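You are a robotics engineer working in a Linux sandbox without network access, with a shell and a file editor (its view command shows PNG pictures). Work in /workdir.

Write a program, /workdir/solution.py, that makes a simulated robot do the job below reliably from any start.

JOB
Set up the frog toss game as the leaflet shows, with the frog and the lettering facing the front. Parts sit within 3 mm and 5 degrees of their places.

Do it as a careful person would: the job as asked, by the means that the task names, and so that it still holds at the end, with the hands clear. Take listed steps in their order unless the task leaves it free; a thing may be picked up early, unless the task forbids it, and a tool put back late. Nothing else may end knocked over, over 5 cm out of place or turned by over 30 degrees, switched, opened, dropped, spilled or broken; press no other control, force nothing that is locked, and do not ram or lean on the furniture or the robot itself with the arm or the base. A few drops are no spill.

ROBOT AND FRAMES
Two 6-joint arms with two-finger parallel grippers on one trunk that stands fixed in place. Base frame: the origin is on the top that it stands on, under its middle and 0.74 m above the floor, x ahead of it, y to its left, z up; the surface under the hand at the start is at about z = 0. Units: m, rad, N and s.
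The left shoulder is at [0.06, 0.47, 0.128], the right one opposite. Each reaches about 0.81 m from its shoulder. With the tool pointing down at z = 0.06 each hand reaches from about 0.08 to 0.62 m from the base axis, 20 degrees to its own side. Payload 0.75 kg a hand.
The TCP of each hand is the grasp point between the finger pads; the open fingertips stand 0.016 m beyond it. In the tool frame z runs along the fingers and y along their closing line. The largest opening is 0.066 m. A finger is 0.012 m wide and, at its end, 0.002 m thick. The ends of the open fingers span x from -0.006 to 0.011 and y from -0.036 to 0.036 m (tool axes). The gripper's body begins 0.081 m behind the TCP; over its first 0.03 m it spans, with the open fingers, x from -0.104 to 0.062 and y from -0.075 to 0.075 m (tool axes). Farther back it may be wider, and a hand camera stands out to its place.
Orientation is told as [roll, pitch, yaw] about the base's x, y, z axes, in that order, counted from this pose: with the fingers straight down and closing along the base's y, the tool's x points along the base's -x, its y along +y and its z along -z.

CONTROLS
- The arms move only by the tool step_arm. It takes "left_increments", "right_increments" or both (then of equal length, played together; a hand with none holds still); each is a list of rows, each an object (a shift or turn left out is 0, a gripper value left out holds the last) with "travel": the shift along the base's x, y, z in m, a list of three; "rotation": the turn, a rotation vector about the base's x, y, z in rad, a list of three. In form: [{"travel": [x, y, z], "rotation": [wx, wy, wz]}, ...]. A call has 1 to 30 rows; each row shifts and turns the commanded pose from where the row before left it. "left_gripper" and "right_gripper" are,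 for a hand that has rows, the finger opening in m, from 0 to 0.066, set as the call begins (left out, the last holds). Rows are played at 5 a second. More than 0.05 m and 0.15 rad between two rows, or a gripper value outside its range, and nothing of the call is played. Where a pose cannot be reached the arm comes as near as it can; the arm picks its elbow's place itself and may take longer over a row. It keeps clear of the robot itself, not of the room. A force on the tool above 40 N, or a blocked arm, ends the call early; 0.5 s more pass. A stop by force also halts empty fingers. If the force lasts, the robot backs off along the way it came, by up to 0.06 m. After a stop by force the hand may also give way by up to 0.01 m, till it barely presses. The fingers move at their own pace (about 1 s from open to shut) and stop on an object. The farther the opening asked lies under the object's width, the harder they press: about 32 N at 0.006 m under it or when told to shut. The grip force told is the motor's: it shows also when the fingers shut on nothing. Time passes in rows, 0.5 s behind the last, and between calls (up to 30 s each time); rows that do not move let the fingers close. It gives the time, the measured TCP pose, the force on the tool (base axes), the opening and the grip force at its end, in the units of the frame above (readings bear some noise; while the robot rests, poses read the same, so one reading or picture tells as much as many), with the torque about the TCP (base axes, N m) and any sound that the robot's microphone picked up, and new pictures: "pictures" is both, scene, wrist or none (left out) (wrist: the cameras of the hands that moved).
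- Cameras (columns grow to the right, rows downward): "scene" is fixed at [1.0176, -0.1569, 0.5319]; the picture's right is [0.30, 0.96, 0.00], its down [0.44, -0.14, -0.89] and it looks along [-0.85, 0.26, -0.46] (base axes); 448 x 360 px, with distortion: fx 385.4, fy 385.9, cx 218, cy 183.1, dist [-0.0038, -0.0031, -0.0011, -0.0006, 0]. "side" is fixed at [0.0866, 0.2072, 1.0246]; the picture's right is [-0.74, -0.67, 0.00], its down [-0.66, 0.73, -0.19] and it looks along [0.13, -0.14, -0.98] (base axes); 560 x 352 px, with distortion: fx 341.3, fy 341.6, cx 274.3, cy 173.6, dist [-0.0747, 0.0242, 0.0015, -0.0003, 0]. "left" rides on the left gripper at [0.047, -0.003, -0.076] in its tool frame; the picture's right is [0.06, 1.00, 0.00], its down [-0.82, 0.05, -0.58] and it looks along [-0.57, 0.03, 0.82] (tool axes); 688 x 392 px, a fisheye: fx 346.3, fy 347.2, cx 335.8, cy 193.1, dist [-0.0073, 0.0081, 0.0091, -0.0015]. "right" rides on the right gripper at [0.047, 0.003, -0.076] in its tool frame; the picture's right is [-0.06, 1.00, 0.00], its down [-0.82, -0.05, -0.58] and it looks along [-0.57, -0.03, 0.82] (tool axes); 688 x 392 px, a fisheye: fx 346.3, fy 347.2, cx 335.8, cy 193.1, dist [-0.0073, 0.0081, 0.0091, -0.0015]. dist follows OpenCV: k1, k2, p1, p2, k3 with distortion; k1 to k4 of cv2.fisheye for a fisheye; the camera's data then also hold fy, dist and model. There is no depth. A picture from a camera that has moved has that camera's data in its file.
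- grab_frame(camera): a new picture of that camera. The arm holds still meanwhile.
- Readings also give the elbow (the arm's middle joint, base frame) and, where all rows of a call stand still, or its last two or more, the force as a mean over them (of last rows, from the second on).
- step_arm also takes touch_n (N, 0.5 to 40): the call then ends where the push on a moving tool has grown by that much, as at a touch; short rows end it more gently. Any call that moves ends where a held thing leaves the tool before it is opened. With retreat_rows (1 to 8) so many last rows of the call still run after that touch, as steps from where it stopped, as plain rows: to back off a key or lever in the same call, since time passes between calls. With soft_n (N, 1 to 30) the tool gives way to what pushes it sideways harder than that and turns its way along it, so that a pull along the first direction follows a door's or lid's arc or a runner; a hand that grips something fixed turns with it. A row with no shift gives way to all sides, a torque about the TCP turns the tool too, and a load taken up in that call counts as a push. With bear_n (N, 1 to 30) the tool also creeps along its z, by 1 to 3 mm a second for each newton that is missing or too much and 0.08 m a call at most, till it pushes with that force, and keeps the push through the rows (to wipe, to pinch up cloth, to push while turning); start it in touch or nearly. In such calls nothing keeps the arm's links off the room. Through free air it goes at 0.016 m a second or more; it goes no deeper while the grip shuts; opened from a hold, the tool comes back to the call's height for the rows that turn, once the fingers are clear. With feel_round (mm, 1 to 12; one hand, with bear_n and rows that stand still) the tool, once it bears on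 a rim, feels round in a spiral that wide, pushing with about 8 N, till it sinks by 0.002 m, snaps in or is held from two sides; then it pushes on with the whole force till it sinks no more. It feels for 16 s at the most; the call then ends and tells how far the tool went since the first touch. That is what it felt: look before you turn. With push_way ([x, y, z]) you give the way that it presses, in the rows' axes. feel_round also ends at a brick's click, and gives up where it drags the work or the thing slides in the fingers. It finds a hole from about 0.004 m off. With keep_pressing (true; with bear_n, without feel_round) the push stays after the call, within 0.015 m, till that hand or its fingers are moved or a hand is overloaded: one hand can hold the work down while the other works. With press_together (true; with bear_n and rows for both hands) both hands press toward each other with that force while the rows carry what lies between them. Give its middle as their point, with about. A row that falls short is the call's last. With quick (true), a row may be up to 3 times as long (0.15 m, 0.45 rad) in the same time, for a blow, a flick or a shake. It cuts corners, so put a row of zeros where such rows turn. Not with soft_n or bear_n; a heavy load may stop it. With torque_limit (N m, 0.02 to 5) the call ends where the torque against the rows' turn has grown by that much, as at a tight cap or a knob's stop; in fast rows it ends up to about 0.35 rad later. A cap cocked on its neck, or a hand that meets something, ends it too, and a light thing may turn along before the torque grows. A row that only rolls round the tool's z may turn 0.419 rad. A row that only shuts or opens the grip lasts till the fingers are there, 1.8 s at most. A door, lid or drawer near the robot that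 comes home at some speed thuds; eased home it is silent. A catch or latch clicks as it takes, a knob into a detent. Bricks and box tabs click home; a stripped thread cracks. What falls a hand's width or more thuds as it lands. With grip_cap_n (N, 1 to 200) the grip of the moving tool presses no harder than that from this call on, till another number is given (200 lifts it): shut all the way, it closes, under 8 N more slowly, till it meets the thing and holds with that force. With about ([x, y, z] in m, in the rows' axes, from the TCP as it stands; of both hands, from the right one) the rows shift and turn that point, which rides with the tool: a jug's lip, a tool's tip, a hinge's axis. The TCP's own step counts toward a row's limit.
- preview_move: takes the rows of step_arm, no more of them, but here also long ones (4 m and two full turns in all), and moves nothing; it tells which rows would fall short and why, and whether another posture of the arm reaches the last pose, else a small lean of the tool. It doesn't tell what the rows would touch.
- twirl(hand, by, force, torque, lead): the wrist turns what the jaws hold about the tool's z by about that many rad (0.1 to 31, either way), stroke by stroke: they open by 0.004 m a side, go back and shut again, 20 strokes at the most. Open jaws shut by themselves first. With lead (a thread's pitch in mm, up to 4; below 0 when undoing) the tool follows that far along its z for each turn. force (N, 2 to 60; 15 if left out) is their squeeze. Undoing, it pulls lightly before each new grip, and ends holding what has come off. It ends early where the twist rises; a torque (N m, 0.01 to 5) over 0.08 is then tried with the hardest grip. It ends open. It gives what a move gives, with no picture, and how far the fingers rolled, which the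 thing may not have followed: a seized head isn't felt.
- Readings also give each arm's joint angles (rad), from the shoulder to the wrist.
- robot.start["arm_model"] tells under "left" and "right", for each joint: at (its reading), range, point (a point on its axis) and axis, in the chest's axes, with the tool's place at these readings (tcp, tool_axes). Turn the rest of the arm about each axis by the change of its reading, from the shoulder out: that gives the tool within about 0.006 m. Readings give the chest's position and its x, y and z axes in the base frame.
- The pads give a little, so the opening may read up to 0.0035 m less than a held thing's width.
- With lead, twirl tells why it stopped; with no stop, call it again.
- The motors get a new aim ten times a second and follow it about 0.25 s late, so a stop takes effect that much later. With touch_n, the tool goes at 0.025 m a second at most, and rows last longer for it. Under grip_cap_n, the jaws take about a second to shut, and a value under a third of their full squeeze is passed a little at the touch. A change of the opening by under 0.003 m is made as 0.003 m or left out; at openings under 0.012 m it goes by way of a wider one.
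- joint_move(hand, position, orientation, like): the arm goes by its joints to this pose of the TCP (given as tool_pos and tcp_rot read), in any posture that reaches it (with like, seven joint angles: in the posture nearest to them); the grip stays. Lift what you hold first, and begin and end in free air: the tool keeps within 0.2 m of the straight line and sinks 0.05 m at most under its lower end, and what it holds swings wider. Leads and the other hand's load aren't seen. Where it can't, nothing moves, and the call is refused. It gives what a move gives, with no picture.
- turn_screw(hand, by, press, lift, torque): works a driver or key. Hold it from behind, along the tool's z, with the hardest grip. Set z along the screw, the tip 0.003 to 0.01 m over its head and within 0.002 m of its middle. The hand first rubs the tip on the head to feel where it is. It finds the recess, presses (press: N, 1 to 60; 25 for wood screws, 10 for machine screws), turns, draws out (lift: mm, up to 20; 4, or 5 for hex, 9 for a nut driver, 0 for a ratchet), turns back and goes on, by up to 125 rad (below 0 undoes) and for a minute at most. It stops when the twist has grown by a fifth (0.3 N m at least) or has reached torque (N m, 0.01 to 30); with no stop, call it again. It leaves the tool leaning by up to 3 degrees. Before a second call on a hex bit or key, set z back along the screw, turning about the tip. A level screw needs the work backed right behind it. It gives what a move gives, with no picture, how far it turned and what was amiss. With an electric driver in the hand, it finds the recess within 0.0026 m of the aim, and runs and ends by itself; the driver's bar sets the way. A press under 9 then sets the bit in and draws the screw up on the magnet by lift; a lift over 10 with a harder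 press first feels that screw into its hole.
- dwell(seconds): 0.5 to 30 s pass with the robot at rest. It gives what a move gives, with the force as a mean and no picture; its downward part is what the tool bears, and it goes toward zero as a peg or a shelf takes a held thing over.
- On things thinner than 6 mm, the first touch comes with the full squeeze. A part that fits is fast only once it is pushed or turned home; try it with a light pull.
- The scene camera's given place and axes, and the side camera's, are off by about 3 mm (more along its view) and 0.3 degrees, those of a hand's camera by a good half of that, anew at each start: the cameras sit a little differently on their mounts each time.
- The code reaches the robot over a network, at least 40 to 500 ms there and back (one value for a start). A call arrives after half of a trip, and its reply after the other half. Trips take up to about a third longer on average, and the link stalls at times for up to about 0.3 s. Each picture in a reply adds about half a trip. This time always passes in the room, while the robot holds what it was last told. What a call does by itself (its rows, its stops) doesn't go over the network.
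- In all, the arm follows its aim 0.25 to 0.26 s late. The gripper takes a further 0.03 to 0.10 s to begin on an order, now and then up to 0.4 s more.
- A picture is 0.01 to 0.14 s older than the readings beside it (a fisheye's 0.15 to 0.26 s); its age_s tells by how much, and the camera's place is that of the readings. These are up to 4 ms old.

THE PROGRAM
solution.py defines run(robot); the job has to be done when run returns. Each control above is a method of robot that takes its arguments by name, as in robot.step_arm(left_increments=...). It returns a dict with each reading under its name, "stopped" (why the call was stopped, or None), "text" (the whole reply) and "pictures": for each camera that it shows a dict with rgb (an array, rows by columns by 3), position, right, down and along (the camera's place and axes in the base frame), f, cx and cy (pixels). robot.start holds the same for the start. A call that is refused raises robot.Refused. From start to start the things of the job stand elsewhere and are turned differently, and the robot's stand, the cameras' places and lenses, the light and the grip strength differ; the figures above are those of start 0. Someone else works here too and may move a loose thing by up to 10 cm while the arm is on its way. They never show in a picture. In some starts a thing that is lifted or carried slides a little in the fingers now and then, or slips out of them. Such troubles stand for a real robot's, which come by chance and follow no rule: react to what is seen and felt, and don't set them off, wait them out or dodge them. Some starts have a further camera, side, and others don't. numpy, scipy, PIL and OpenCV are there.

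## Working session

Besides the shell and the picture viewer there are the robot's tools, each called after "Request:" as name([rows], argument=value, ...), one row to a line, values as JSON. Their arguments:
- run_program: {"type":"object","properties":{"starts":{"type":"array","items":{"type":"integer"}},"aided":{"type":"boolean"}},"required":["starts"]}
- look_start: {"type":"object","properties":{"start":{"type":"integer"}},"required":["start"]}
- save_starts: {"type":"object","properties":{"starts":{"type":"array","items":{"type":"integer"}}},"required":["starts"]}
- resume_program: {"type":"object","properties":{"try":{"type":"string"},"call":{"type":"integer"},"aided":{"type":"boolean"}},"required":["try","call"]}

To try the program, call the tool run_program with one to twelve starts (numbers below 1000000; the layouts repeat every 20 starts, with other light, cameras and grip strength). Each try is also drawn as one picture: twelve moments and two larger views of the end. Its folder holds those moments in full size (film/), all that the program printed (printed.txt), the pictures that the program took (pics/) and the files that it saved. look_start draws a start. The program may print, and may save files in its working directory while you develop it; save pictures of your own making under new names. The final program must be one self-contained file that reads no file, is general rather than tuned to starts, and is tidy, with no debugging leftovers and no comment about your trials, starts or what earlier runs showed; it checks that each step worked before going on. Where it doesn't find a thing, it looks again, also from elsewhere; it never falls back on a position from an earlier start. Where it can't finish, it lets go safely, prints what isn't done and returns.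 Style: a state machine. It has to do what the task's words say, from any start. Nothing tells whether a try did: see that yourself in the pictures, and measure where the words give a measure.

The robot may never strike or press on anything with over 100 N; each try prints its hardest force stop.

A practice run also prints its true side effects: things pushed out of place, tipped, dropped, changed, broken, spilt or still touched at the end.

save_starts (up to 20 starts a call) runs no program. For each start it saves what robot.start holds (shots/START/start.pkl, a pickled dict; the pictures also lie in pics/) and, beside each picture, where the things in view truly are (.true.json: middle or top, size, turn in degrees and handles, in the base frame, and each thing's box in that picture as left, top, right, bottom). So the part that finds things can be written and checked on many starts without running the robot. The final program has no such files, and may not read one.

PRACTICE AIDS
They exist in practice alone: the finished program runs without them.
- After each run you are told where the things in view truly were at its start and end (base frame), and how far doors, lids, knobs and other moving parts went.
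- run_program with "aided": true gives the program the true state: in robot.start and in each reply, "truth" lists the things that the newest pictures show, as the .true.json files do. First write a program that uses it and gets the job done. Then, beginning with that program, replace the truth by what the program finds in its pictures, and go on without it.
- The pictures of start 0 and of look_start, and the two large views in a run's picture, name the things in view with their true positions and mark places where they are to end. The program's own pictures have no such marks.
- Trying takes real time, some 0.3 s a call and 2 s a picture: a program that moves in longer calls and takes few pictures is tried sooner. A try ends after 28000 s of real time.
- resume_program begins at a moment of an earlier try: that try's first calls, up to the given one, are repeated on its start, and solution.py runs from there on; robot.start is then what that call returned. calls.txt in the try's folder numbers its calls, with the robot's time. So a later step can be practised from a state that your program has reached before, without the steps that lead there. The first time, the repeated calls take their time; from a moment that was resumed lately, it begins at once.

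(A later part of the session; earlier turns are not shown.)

View /workdir/v/0_scene.png

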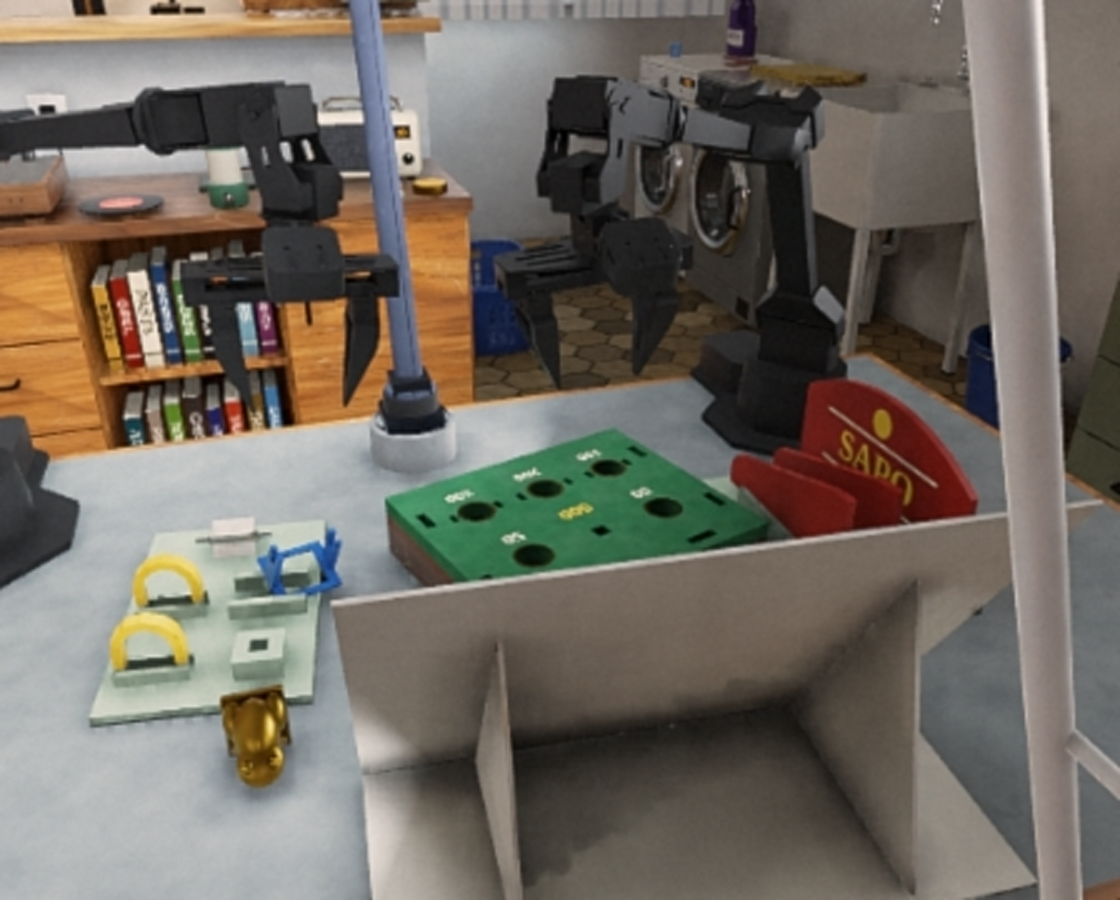

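View /workdir/v/0_side.png

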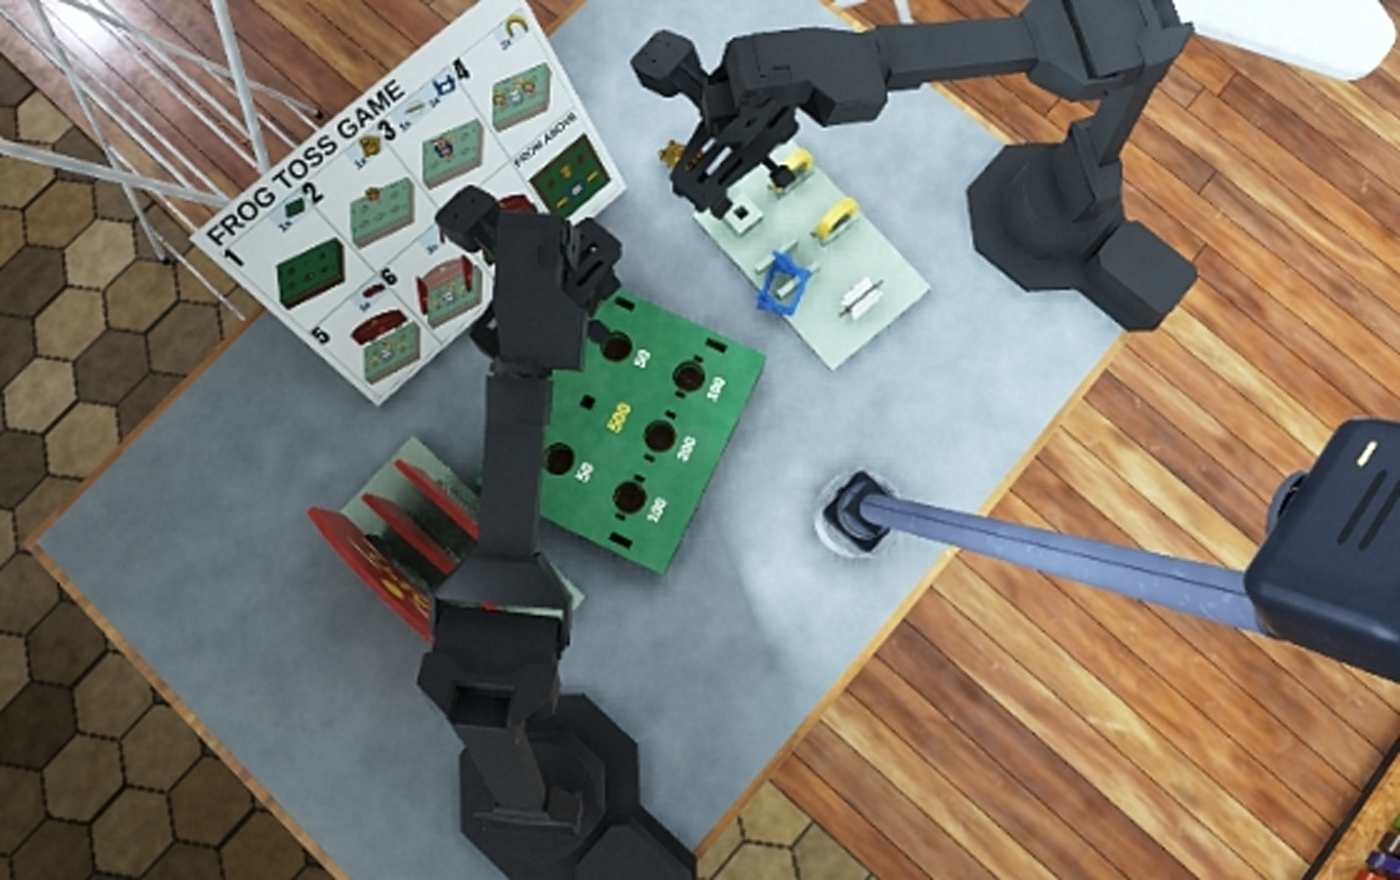

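View /workdir/v/0_right.png

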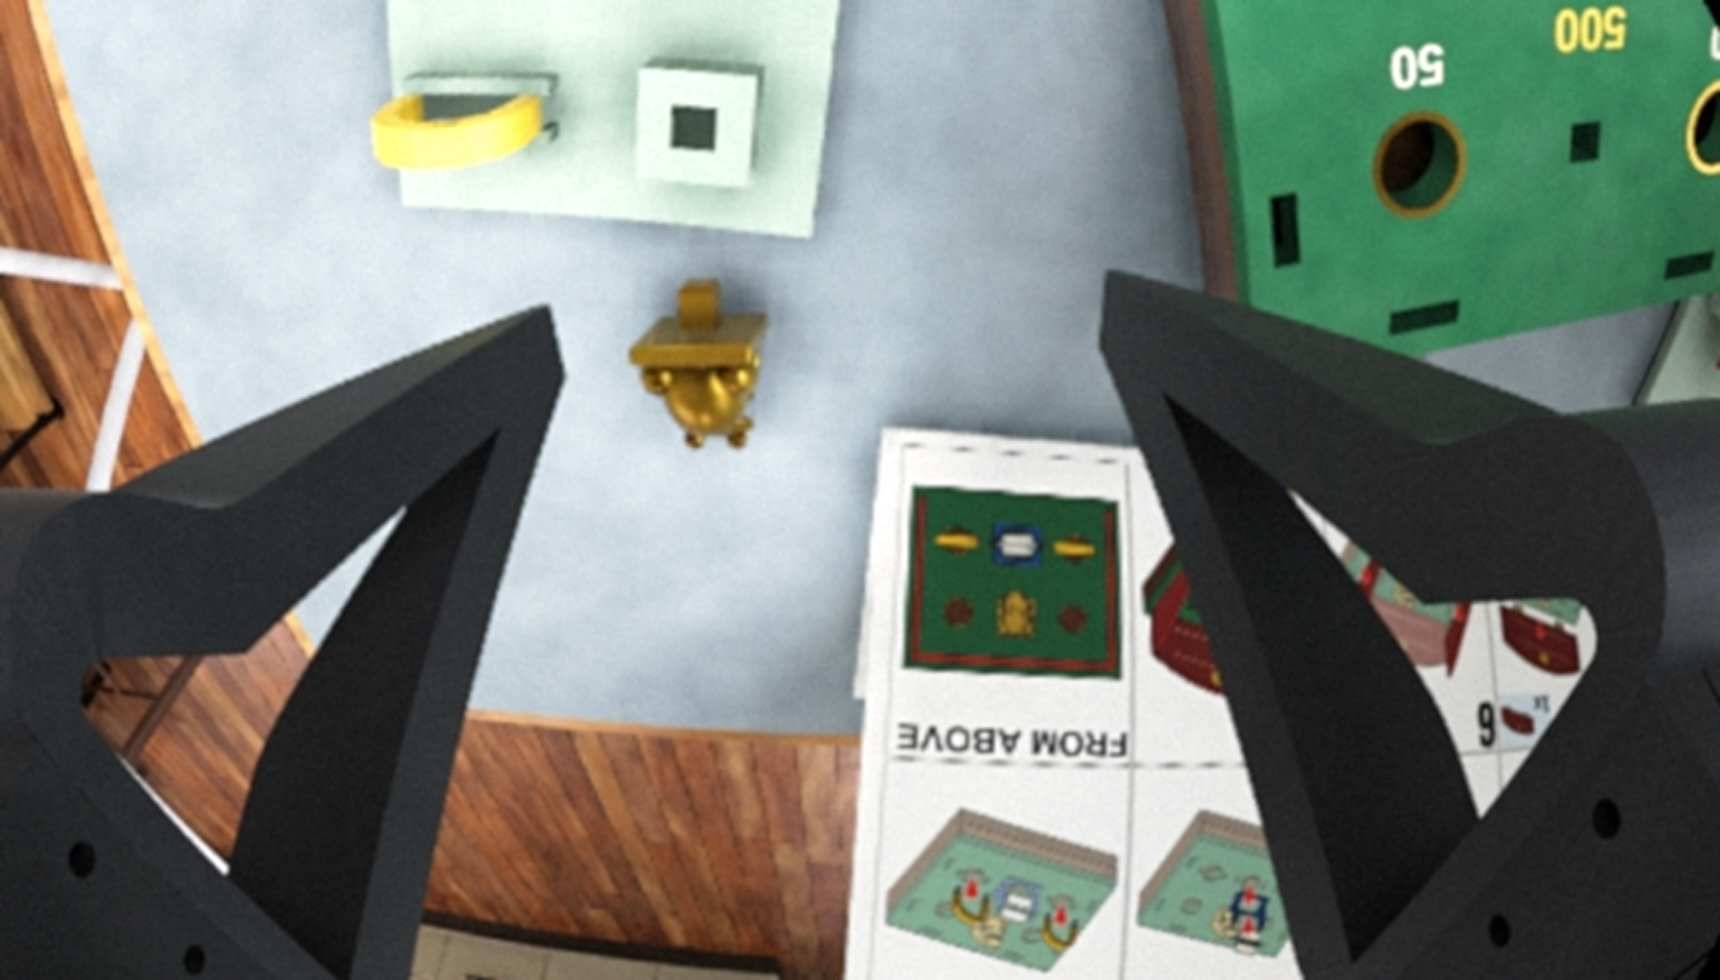

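```bash
cd /workdir; python3 -c "
import cv2,numpy as np,json
for k in range(2):
  ims=[]
  for s in range(10*k,10*k+10):
    im=cv2.imread(f'shots/{s}/pics/000_scene.png')
    print(s,im.shape,[cv2.imread(f'shots/{s}/pics/000_{c}.png').shape for c in ('side','left','right')], json.load(open(f'shots/{s}/pics/000_scene.json'))['position'], json.load(open(f'shots/{s}/pics/000_side.json'))['position'],json.load(open(f'shots/{s}/pics/000_left.json'))['f'])
    im=cv2.resize(im,(448,360)); cv2.putText(im,str(s),(5,25),0,0.8,(0,255,255),2); ims.append(im)
  ims+= [ims[0]*0]*2
  cv2.imwrite(f'v/scenes{k}.png',np.vstack([np.hstack(ims[i*4:i*4+4]) for i in range(3)]))
"

```

```text
0 (360, 448, 3) [(352, 560, 3), (392, 688, 3), (392, 688, 3)] [1.0176, -0.1569, 0.5319] [0.0866, 0.2072, 1.0246] 346.3
1 (360, 448, 3) [(352, 560, 3), (392, 688, 3), (392, 688, 3)] [-0.2621, -0.5502, 0.4974] [0.5536, -0.2402, 1.3509] 346.3
2 (360, 448, 3) [(352, 560, 3), (392, 688, 3), (392, 688, 3)] [0.7535, -0.6247, 0.3475] [-0.1382, 0.0742, 1.3431] 346.3
3 (360, 448, 3) [(352, 560, 3), (392, 688, 3), (392, 688, 3)] [1.0048, -0.385, 0.5171] [0.0095, 0.0091, 1.0065] 346.3
4 (360, 448, 3) [(352, 560, 3), (392, 688, 3), (392, 688, 3)] [0.0565, -1.1685, 0.4065] [0.0686, 0.1641, 0.9878] 346.3
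5 (360, 448, 3) [(352, 560, 3), (392, 688, 3), (392, 688, 3)] [-0.2623, -0.5088, 0.3733] [0.1168, 0.3191, 0.9861] 346.3
6 (360, 448, 3) [(352, 560, 3), (392, 688, 3), (392, 688, 3)] [0.1748, -1.1643, 0.3818] [-0.0605, 0.0211, 1.0115] 346.3
7 (360, 448, 3) [(352, 560, 3), (392, 688, 3), (392, 688, 3)] [-0.2208, -0.9308, 0.5519] [0.0143, 0.2244, 0.9779] 346.3
8 (360, 448, 3) [(352, 560, 3), (392, 688, 3), (392, 688, 3)] [0.7909, -1.0219, 0.4966] [0.0099, -0.2577, 1.3336] 346.3
9 (360, 448, 3) [(352, 560, 3), (392, 688, 3), (392, 688, 3)] [0.1468, -0.8278, 0.3358] [-0.0147, 0.1053, 1.0163] 346.3
10 (360, 448, 3) [(352, 560, 3), (392, 688, 3), (392, 688, 3)] [0.7699, -0.6399, 0.4256] [0.0811, 0.1471, 1.0066] 346.3
11 (360, 448, 3) [(352, 560, 3), (392, 688, 3), (392, 688, 3)] [0.4712, -0.7661, 0.5188] [0.0646, 0.1231, 1.0103] 346.3
12 (360, 448, 3) [(352, 560, 3), (392, 688, 3), (392, 688, 3)] [0.6041, -1.0558, 0.6804] [0.0797, 0.0938, 0.999] 346.3
13 (360, 448, 3) [(352, 560, 3), (392, 688, 3), (392, 688, 3)] [-0.333, -0.5495, 0.5176] [0.1691, -0.0541, 1.0512] 346.3
14 (360, 448, 3) [(352, 560, 3), (392, 688, 3), (392, 688, 3)] [0.6369, 0.1707, 0.9889] [-0.0859, -0.1529, 1.3117] 346.3
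15 (360, 448, 3) [(352, 560, 3), (392, 688, 3), (392, 688, 3)] [0.0722, -0.7564, 0.3587] [0.0383, 0.2927, 0.9977] 346.3
16 (360, 448, 3) [(352, 560, 3), (392, 688, 3), (392, 688, 3)] [0.0816, -0.7413, 0.4181] [0.1001, 0.1242, 1.0396] 346.3
17 (360, 448, 3) [(352, 560, 3), (392, 688, 3), (392, 688, 3)] [-0.2865, -0.5546, 0.3565] [0.3569, -0.2333, 1.377] 346.3
18 (360, 448, 3) [(352, 560, 3), (392, 688, 3), (392, 688, 3)] [-0.2224, -0.616, 0.4164] [-0.0265, 0.2253, 1.0082] 346.3
19 (360, 448, 3) [(352, 560, 3), (392, 688, 3), (392, 688, 3)] [0.8538, -0.4448, 0.5419] [0.0123, 0.1101, 1.0261] 346.3
```

View /workdir/v/scenes0.png

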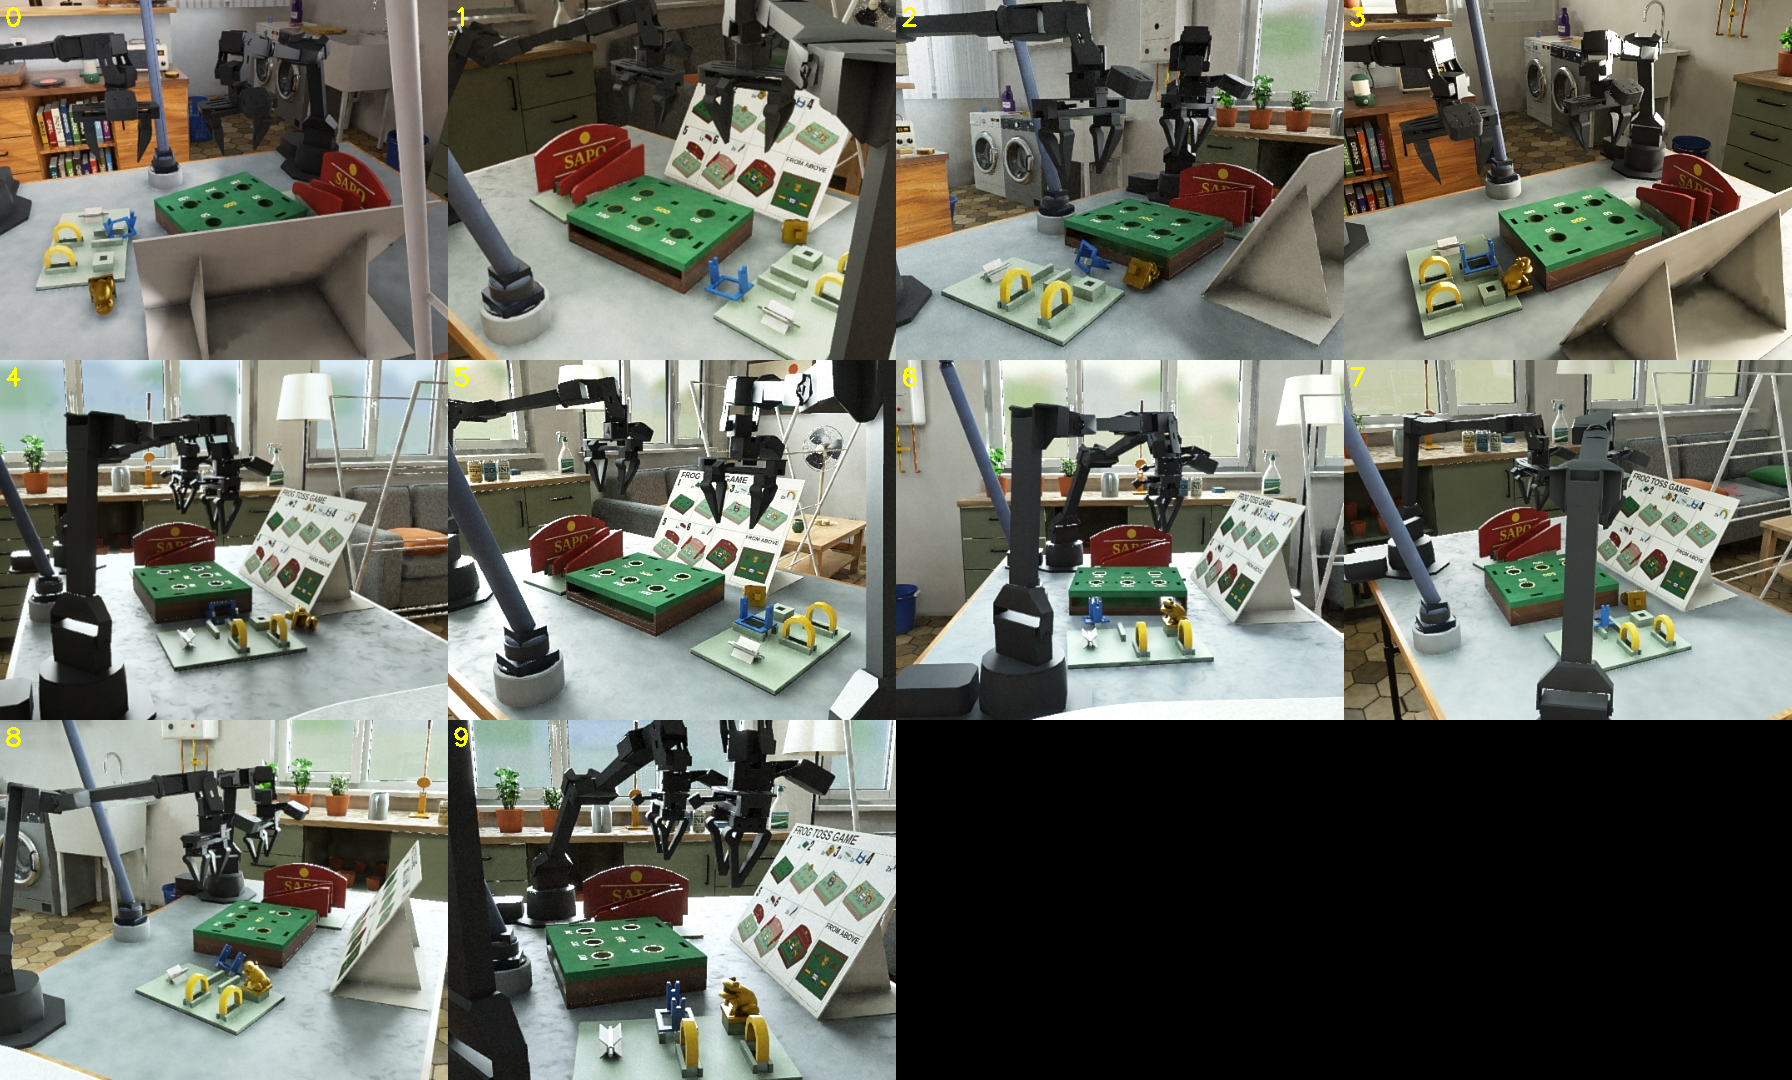

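```bash
cd /workdir
cat > solution.py <<'EOF'
import numpy as np, pickle, time
from scipy.spatial.transform import Rotation as Rot
R0=np.diag([-1.,1,-1])
def Rm(rpy): return Rot.from_euler('xyz',rpy).as_matrix()@R0
class Arm:
    def __init__(s,robot,h):
        s.r=robot;s.h=h;s.upd(robot.start);s.cp=s.p.copy();s.cR=s.R.copy()
    def upd(s,d):
        s.d=d;s.p=np.array(d[s.h+'_tool_pos']);s.R=Rm(d[s.h+'_tcp_rot'])
    def go(s,p,R,**k):
        dp=np.array(p)-s.cp; w=Rot.from_matrix(R@s.cR.T).as_rotvec()
        n=int(max(1,np.ceil(np.linalg.norm(dp)/0.03),np.ceil(np.linalg.norm(w)/0.12)))
        rows=[{'travel':(dp/n).tolist(),'rotation':(w/n).tolist()}]*n+[{}]*2
        d=s.r.step_arm(**{s.h+'_increments':rows},**k)
        s.cp=np.array(p,float);s.cR=R;s.upd(d)
        print(s.h,'cmd',np.round(p,4),'err',np.round(s.p-p,4),np.round(np.degrees(Rot.from_matrix(s.R@R.T).as_rotvec()),2),d['stopped'],d[s.h+'_wrist_force'],d['time'])
        return d
def run(robot):
    L=Arm(robot,'left');R=Arm(robot,'right')
    print(robot.start['truth'])
    log=[]
    def shot(a,p,rpy):
        d=a.go(p,Rm(rpy),pictures='wrist'); log.append(d); return d
    d=shot(R,[0.25,-0.3,0.25],[0,0,0])
    print(d['text']); print(d.keys()); print(d['truth'])
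    for y in (0.17,0.07,-0.03):
        shot(L,[0.45,y,0.27],[0,-0.2,0])
    for y in (-0.03,0.07,0.17):
        shot(L,[0.46,y,0.16],[0,-0.2,0])
    shot(L,[0.35,0.1,0.25],[0,0.0,0])
    shot(L,[0.28,0.1,0.25],[0,0.5,0])
    shot(L,[0.25,0.1,0.2],[0,0.5,0])
    shot(L,[0.25,0.1,0.15],[0,0.0,0])
    shot(L,[0.25,0.1,0.2],[0,0.0,1.57])
    shot(L,[0.3,0.25,0.25],[0,0.0,1.57])
    shot(L,[0.3,0.36,0.25],[0,0.0,0])
    shot(L,[0.2,0.36,0.25],[0,0.0,0])
    shot(L,[0.3,0.4,0.25],[0,0.0,-1.57])
    shot(R,[0.3,-0.2,0.25],[0,0.5,0])
    shot(R,[0.26,-0.15,0.12],[0,0,0])
    shot(R,[0.26,-0.15,0.12],[0,0.5,0])
    shot(R,[0.18,-0.2,0.09],[0,0,0])
    shot(R,[0.45,-0.2,0.1],[0,0,0])
    shot(R,[0.43,-0.2,0.1],[0,0,-1.2])
    shot(R,[0.33,-0.27,0.11],[0,0,0])
    pickle.dump(log,open('log.pkl','wb'))
EOF
```

```text
(no output)
```

Request:
run_program(starts=[0], aided=true)

```text
start 0: the program ran to its end; ended at 54 s after 23 calls; force stops 0; side effects: none; picture: runs/002_start0/film.png
truly, at the start (base frame, m): game table middle [0.277, 0.105, 0.031], turned -74.0 degrees; back wall middle [0.32, 0.41, 0.083], turned 0.0 degrees; side wall middle [0.317, 0.36, 0.062], turned 0.0 degrees; side wall middle [0.317, 0.31, 0.062], turned 0.0 degrees; brass frog middle [0.451, -0.199, 0.024], turned 91.0 degrees; hoop middle [0.34, -0.277, 0.038], turned -98.0 degrees; hoop middle [0.256, -0.265, 0.038], turned -98.0 degrees; mill stand middle [0.253, -0.149, 0.037], turned 110.0 degrees; mill wheel middle [0.168, -0.209, 0.023], turned -145.0 degrees; target board middle [0.257, -0.222, 0.015], turned -98.0 degrees; frog game leaflet middle [0.604, 0.072, 0.133], turned -95.0 degrees; wall board middle [0.32, 0.36, 0.021], turned -90.0 degrees
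truly, at the end (base frame, m): game table middle [0.277, 0.105, 0.031], turned -74.0 degrees; back wall middle [0.32, 0.41, 0.083], turned 0.0 degrees; side wall middle [0.317, 0.36, 0.062], turned 0.0 degrees; side wall middle [0.317, 0.31, 0.062], turned 0.0 degrees; brass frog middle [0.451, -0.199, 0.024], turned 91.0 degrees; hoop middle [0.34, -0.277, 0.038], turned -98.0 degrees; hoop middle [0.256, -0.265, 0.038], turned -98.0 degrees; mill stand middle [0.253, -0.149, 0.037], turned 110.0 degrees; mill wheel middle [0.168, -0.209, 0.023], turned -145.0 degrees; target board middle [0.257, -0.222, 0.015], turned -98.0 degrees; wall board middle [0.32, 0.36, 0.021], turned -90.0 degrees; frog game leaflet middle [0.604, 0.072, 0.133], turned -95.0 degrees
265], 'yaw': -95.0, 'tilt': 0, 'foot_top_z': [0.0, 0.265]}, {'name': 'wall board', 'centre': [0.32, 0.36, 0.021], 'size': [0.15, 0.29, 0.041], 'yaw': -90.0, 'tilt': 0, 'foot_top_z': [0.0, 0.041]}]
left cmd [0.45 0.17 0.27] err [-0.0012 -0.0008 -0.0048] [ 0.28  0.97 -0.06] None [-6.5, 5.1, -5.5] 4.3
left cmd [0.45 0.07 0.27] err [ 0.0006  0.0396 -0.0035] [ 0.28  0.46 -0.46] None [-4.8, 5.6, -1.8] 5.6
left cmd [ 0.45 -0.03  0.27] err [ 0.0031  0.1371 -0.0129] [ 0.79  0.97 -0.25] None [3.3, -1.5, -2.9] 6.5
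left cmd [ 0.46 -0.03  0.16] err [-0.0041  0.1348 -0.0111] [ 0.57  0.85 -0.92] None [12.8, -13.6, 2.5] 8.5
left cmd [0.46 0.07 0.16] err [-0.0033  0.136  -0.0076] [ 0.    0.74 -0.23] None [10.7, -8.5, 1.2] 10.3
left cmd [0.46 0.17 0.16] err [-0.0027  0.1361 -0.0045] [-0.51  0.75 -0.21] None [9.7, -5.3, 0.3] 12.2
left cmd [0.35 0.1  0.25] err [-0.0007  0.1387 -0.0057] [ 0.29  0.8  -0.  ] None [1.2, 0.7, -5.2] 14.5
left cmd [0.28 0.1  0.25] err [-0.0015  0.1364  0.0064] [-0.82 -1.14 -0.2 ] None [0.7, -0.2, 2.5] 16.6
left cmd [0.25 0.1  0.2 ] err [0.0008 0.1378 0.0018] [ 0.25 -0.06  0.89] None [8.8, -6.7, 1.8] 18.1
left cmd [0.25 0.1  0.15] err [-0.0012  0.1382  0.0033] [-0.29 -0.17 -0.  ] None [4.7, -3.4, 0.8] 20.2
left cmd [0.25 0.1  0.2 ] err [-0.003   0.1406  0.0004] [ 2.29 -0.24 -0.29] None [-0.2, 2.7, -4.9] 24.1
left cmd [0.3  0.25 0.25] err [-0.0026  0.1368 -0.0011] [1.6  0.29 0.18] None [0.4, -1.9, -5.0] 26.4
left cmd [0.3  0.36 0.25] err [-0.0039  0.136   0.0042] [-1.2   0.   -0.11] None [-4.8, -1.8, -5.2] 30.3
left cmd [0.2  0.36 0.25] err [-0.001   0.1373  0.0074] [-1.09 -0.52 -0.06] None [4.4, -1.9, 5.3] 32.2
left cmd [0.3  0.4  0.25] err [-0.0056  0.1373  0.0038] [-1.21  2.17  0.26] None [-4.7, -1.6, -4.0] 36.1
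right cmd [ 0.3  -0.2   0.25] err [-0.0016  0.0011  0.0026] [ 0.45 -0.06 -0.25] None [-8.9, -6.4, -5.7] 38.2
right cmd [ 0.26 -0.15  0.12] err [ 0.     -0.0021 -0.0003] [-0.29  0.11  0.  ] None [6.1, 7.5, 0.4] 40.3
right cmd [ 0.26 -0.15  0.12] err [-0.0038 -0.0026  0.0022] [-0.2  -0.46 -0.41] None [-6.4, -7.0, -2.0] 42.3
right cmd [ 0.18 -0.2   0.09] err [ 0.0007 -0.0021  0.0024] [-0.11 -0.23  0.11] None [3.3, 7.2, 0.2] 44.4
right cmd [ 0.45 -0.2   0.1 ] err [-0.005  -0.0023  0.0002] [0.29 0.29 0.11] None [-8.9, -6.0, -1.1] 47.5
right cmd [ 0.43 -0.2   0.1 ] err [-0.0003 -0.0017 -0.0063] [-1.57  0.25 -0.01] None [8.6, 6.4, -1.7] 50.6
right cmd [ 0.33 -0.27  0.11] err [-0.0004 -0.0017  0.0001] [ 0.12  0.11 -0.8 ] None [7.9, 4.5, -0.4] 53.7
```

```bash
cd /workdir; ls runs/002_start0 runs/002_start0/pics | head -70; cat runs/002_start0/calls.txt | head; python3 -c "
import pickle
L=pickle.load(open('runs/002_start0/log.pkl','rb'))
print(L[0]['text']); print(L[0].keys())
for d in L[2:5]: print(d['text'])
"
```

```text
runs/002_start0:
calls.txt
film
film.png
log.pkl
pics
printed.txt
solution.py

runs/002_start0/pics:
000_left.json
000_left.png
000_right.json
000_right.png
000_scene.json
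000_scene.png
000_side.json
000_side.png
001_right.json
001_right.png
002_left.json
002_left.png
003_left.json
003_left.png
005_left.json
005_left.png
006_left.json
006_left.png
007_left.json
007_left.png
008_left.json
008_left.png
010_left.json
010_left.png
011_left.json
011_left.png
012_left.json
012_left.png
014_left.json
014_left.png
015_left.json
015_left.png
017_left.json
017_left.png
018_left.json
018_left.png
020_left.json
020_left.png
021_left.json
021_left.png
023_right.json
023_right.png
024_right.json
024_right.png
025_right.json
025_right.png
027_right.json
027_right.png
028_right.json
028_right.png
030_right.json
030_right.png
031_right.json
031_right.png
1 2.2 s step_arm
2 4.3 s step_arm
3 5.6 s step_arm
4 6.5 s step_arm
5 8.5 s step_arm
6 10.3 s step_arm
7 12.2 s step_arm
8 14.5 s step_arm
9 16.6 s step_arm
10 18.1 s step_arm
time: 2.2
left_tool_pos: [0.3393, 0.095, 0.2378]
left_tcp_rot: [0.016, 0.016, -0.007]
left_wrist_force: [-2.2, 3.6, -1.8]
left_mean force: [-2.84, 2.93, -1.91]
left_ft_torque: [-0.03, -0.06, 0.03]
left_opening: 0.0659
left_finger_force: 0.1
left_joint angles: [0.929, 0.426, 0.0, 0.942, 0.003, 1.796, 0.922]
left_elbow: [0.1669, 0.3271, 0.377]
right_tool_pos: [0.2498, -0.2976, 0.2552]
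right_tcp_rot: [0.009, -0.004, 0.003]
right_wrist_force: [3.8, 6.3, 4.1]
right_mean force: [3.97, 5.46, 3.74]
right_ft_torque: [-0.1, 0.04, -0.13]
right_opening: 0.0659
right_finger_force: 0.2
right_joint angles: [0.733, -0.342, 0.0, 1.831, 0.005, 1.644, 0.73]
right_elbow: [0.027, -0.5, 0.4309]
right joints allow a turn about the tool's z of: [2.269, -3.665]
chest position: [0.0001, 0.0, 0.1282]
chest axes: [[1.0, 0.0, 0.0], [0.0, 1.0, 0.0], [0.0, 0.0, 1.0]]
dict_keys(['stopped', 'text', 'time', 'left_tool_pos', 'left_tcp_rot', 'left_wrist_force', 'left_mean force', 'left_ft_torque', 'left_opening', 'left_finger_force', 'left_joint angles', 'left_elbow', 'right_tool_pos', 'right_tcp_rot', 'right_wrist_force', 'right_mean force', 'right_ft_torque', 'right_opening', 'right_finger_force', 'right_joint angles', 'right_elbow', "right joints allow a turn about the tool's z of", 'chest position', 'chest axes', 'truth', 'pictures'])
time: 5.6
left_tool_pos: [0.4506, 0.1096, 0.2665]
left_tcp_rot: [0.005, -0.192, -0.009]
left_wrist_force: [-4.8, 5.6, -1.8]
left_ft_torque: [-0.03, 0.0, -0.13]
left_opening: 0.0659
left_finger_force: 0.0
left_joint angles: [0.798, 0.757, 0.0, 0.262, -0.152, 1.988, 0.717]
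left_elbow: [0.2342, 0.2919, 0.3048]
left hand out of reach, approached as far as the arm can: row 3 (row 3: the arm is stretched; short by 0.013 m and 0.0 rad)
right_tool_pos: [0.2497, -0.2979, 0.2549]
right_tcp_rot: [0.007, -0.004, 0.003]
right_wrist_force: [3.2, 5.0, 3.3]
right_ft_torque: [-0.1, 0.02, -0.12]
right_opening: 0.0659
right_finger_force: 0.2
right_joint angles: [0.733, -0.342, 0.0, 1.833, 0.005, 1.644, 0.73]
right_elbow: [0.027, -0.5, 0.4309]
left joints allow a turn about the tool's z of: [3.665, -2.269]
chest position: [0.0001, 0.0, 0.1282]
chest axes: [[1.0, 0.0, 0.0], [0.0, 1.0, 0.0], [0.0, 0.0, 1.0]]
time: 6.5
left_tool_pos: [0.4531, 0.1071, 0.2571]
left_tcp_rot: [0.014, -0.183, -0.007]
left_wrist_force: [3.3, -1.5, -2.9]
left_ft_torque: [0.09, 0.13, -0.07]
left_opening: 0.0659
left_finger_force: 0.1
left_joint angles: [0.798, 0.801, 0.0, 0.208, -0.154, 2.009, 0.717]
left_elbow: [0.2389, 0.2858, 0.294]
left hand out of reach, approached as far as the arm can: row 1 (row 1: the arm is stretched; short by 0.024 m and 0.0 rad)
right_tool_pos: [0.2496, -0.298, 0.2549]
right_tcp_rot: [0.007, -0.002, 0.003]
right_wrist_force: [2.7, 5.3, 4.2]
right_ft_torque: [-0.05, 0.03, -0.08]
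right_opening: 0.0659
right_finger_force: 0.0
right_joint angles: [0.733, -0.342, 0.0, 1.833, 0.005, 1.644, 0.73]
right_elbow: [0.027, -0.5, 0.4309]
left joints allow a turn about the tool's z of: [3.665, -2.269]
chest position: [0.0001, 0.0, 0.1282]
chest axes: [[1.0, 0.0, 0.0], [0.0, 1.0, 0.0], [0.0, 0.0, 1.0]]
time: 8.5
left_tool_pos: [0.4559, 0.1048, 0.1489]
left_tcp_rot: [0.01, -0.185, -0.018]
left_wrist_force: [12.8, -13.6, 2.5]
left_mean force: [12.76, -13.2, 1.74]
left_ft_torque: [0.11, 0.07, -0.1]
left_opening: 0.0659
left_finger_force: 0.0
left_joint angles: [0.796, 0.574, 0.0, 1.004, -0.138, 1.44, 0.787]
left_elbow: [0.2088, 0.3181, 0.3469]
right_tool_pos: [0.2496, -0.2981, 0.2548]
right_tcp_rot: [0.007, -0.002, 0.002]
right_wrist_force: [3.2, 4.7, 2.8]
right_mean force: [2.93, 4.42, 2.58]
right_ft_torque: [-0.09, 0.02, -0.08]
right_opening: 0.0659
right_finger_force: 0.1
right_joint angles: [0.731, -0.342, 0.0, 1.834, 0.005, 1.644, 0.73]
right_elbow: [0.027, -0.5, 0.4309]
left joints allow a turn about the tool's z of: [3.84, -2.269]
chest position: [0.0001, 0.0, 0.1282]
chest axes: [[1.0, 0.0, 0.0], [0.0, 1.0, 0.0], [0.0, 0.0, 1.0]]
```

```bash
cd /workdir; cat > mont.py <<'EOF'
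import cv2,numpy as np,sys,glob,os
def mont(files,out,cols=3,scale=1.0,rot=False,crop=None):
    ims=[]
    for f in files:
        im=cv2.imread(f) if isinstance(f,str) else f
        if crop: im=im[crop[1]:crop[3],crop[0]:crop[2]]
        if rot: im=im[::-1,::-1]
        im=cv2.resize(np.ascontiguousarray(im),None,fx=scale,fy=scale,interpolation=cv2.INTER_CUBIC if scale>1 else cv2.INTER_AREA)
        if isinstance(f,str): cv2.putText(im,os.path.basename(f)[:-4],(3,15),0,0.5,(0,255,255),1)
        ims.append(im)
    H=max(i.shape[0] for i in ims);W=max(i.shape[1] for i in ims)
    ims=[cv2.copyMakeBorder(i,0,H-i.shape[0],0,W-i.shape[1],cv2.BORDER_CONSTANT) for i in ims]
    while len(ims)%cols: ims.append(ims[0]*0)
    cv2.imwrite(out,np.vstack([np.hstack(ims[i:i+cols]) for i in range(0,len(ims),cols)]))
EOF
python3 -c "
from mont import *
f=sorted(glob.glob('runs/002_start0/pics/*.png'))[5:]
mont(f[:9],'v/a.png',rot=True,scale=0.9);mont(f[9:21],'v/b.png',rot=True,scale=0.9)"
```

```text
(no output)
```

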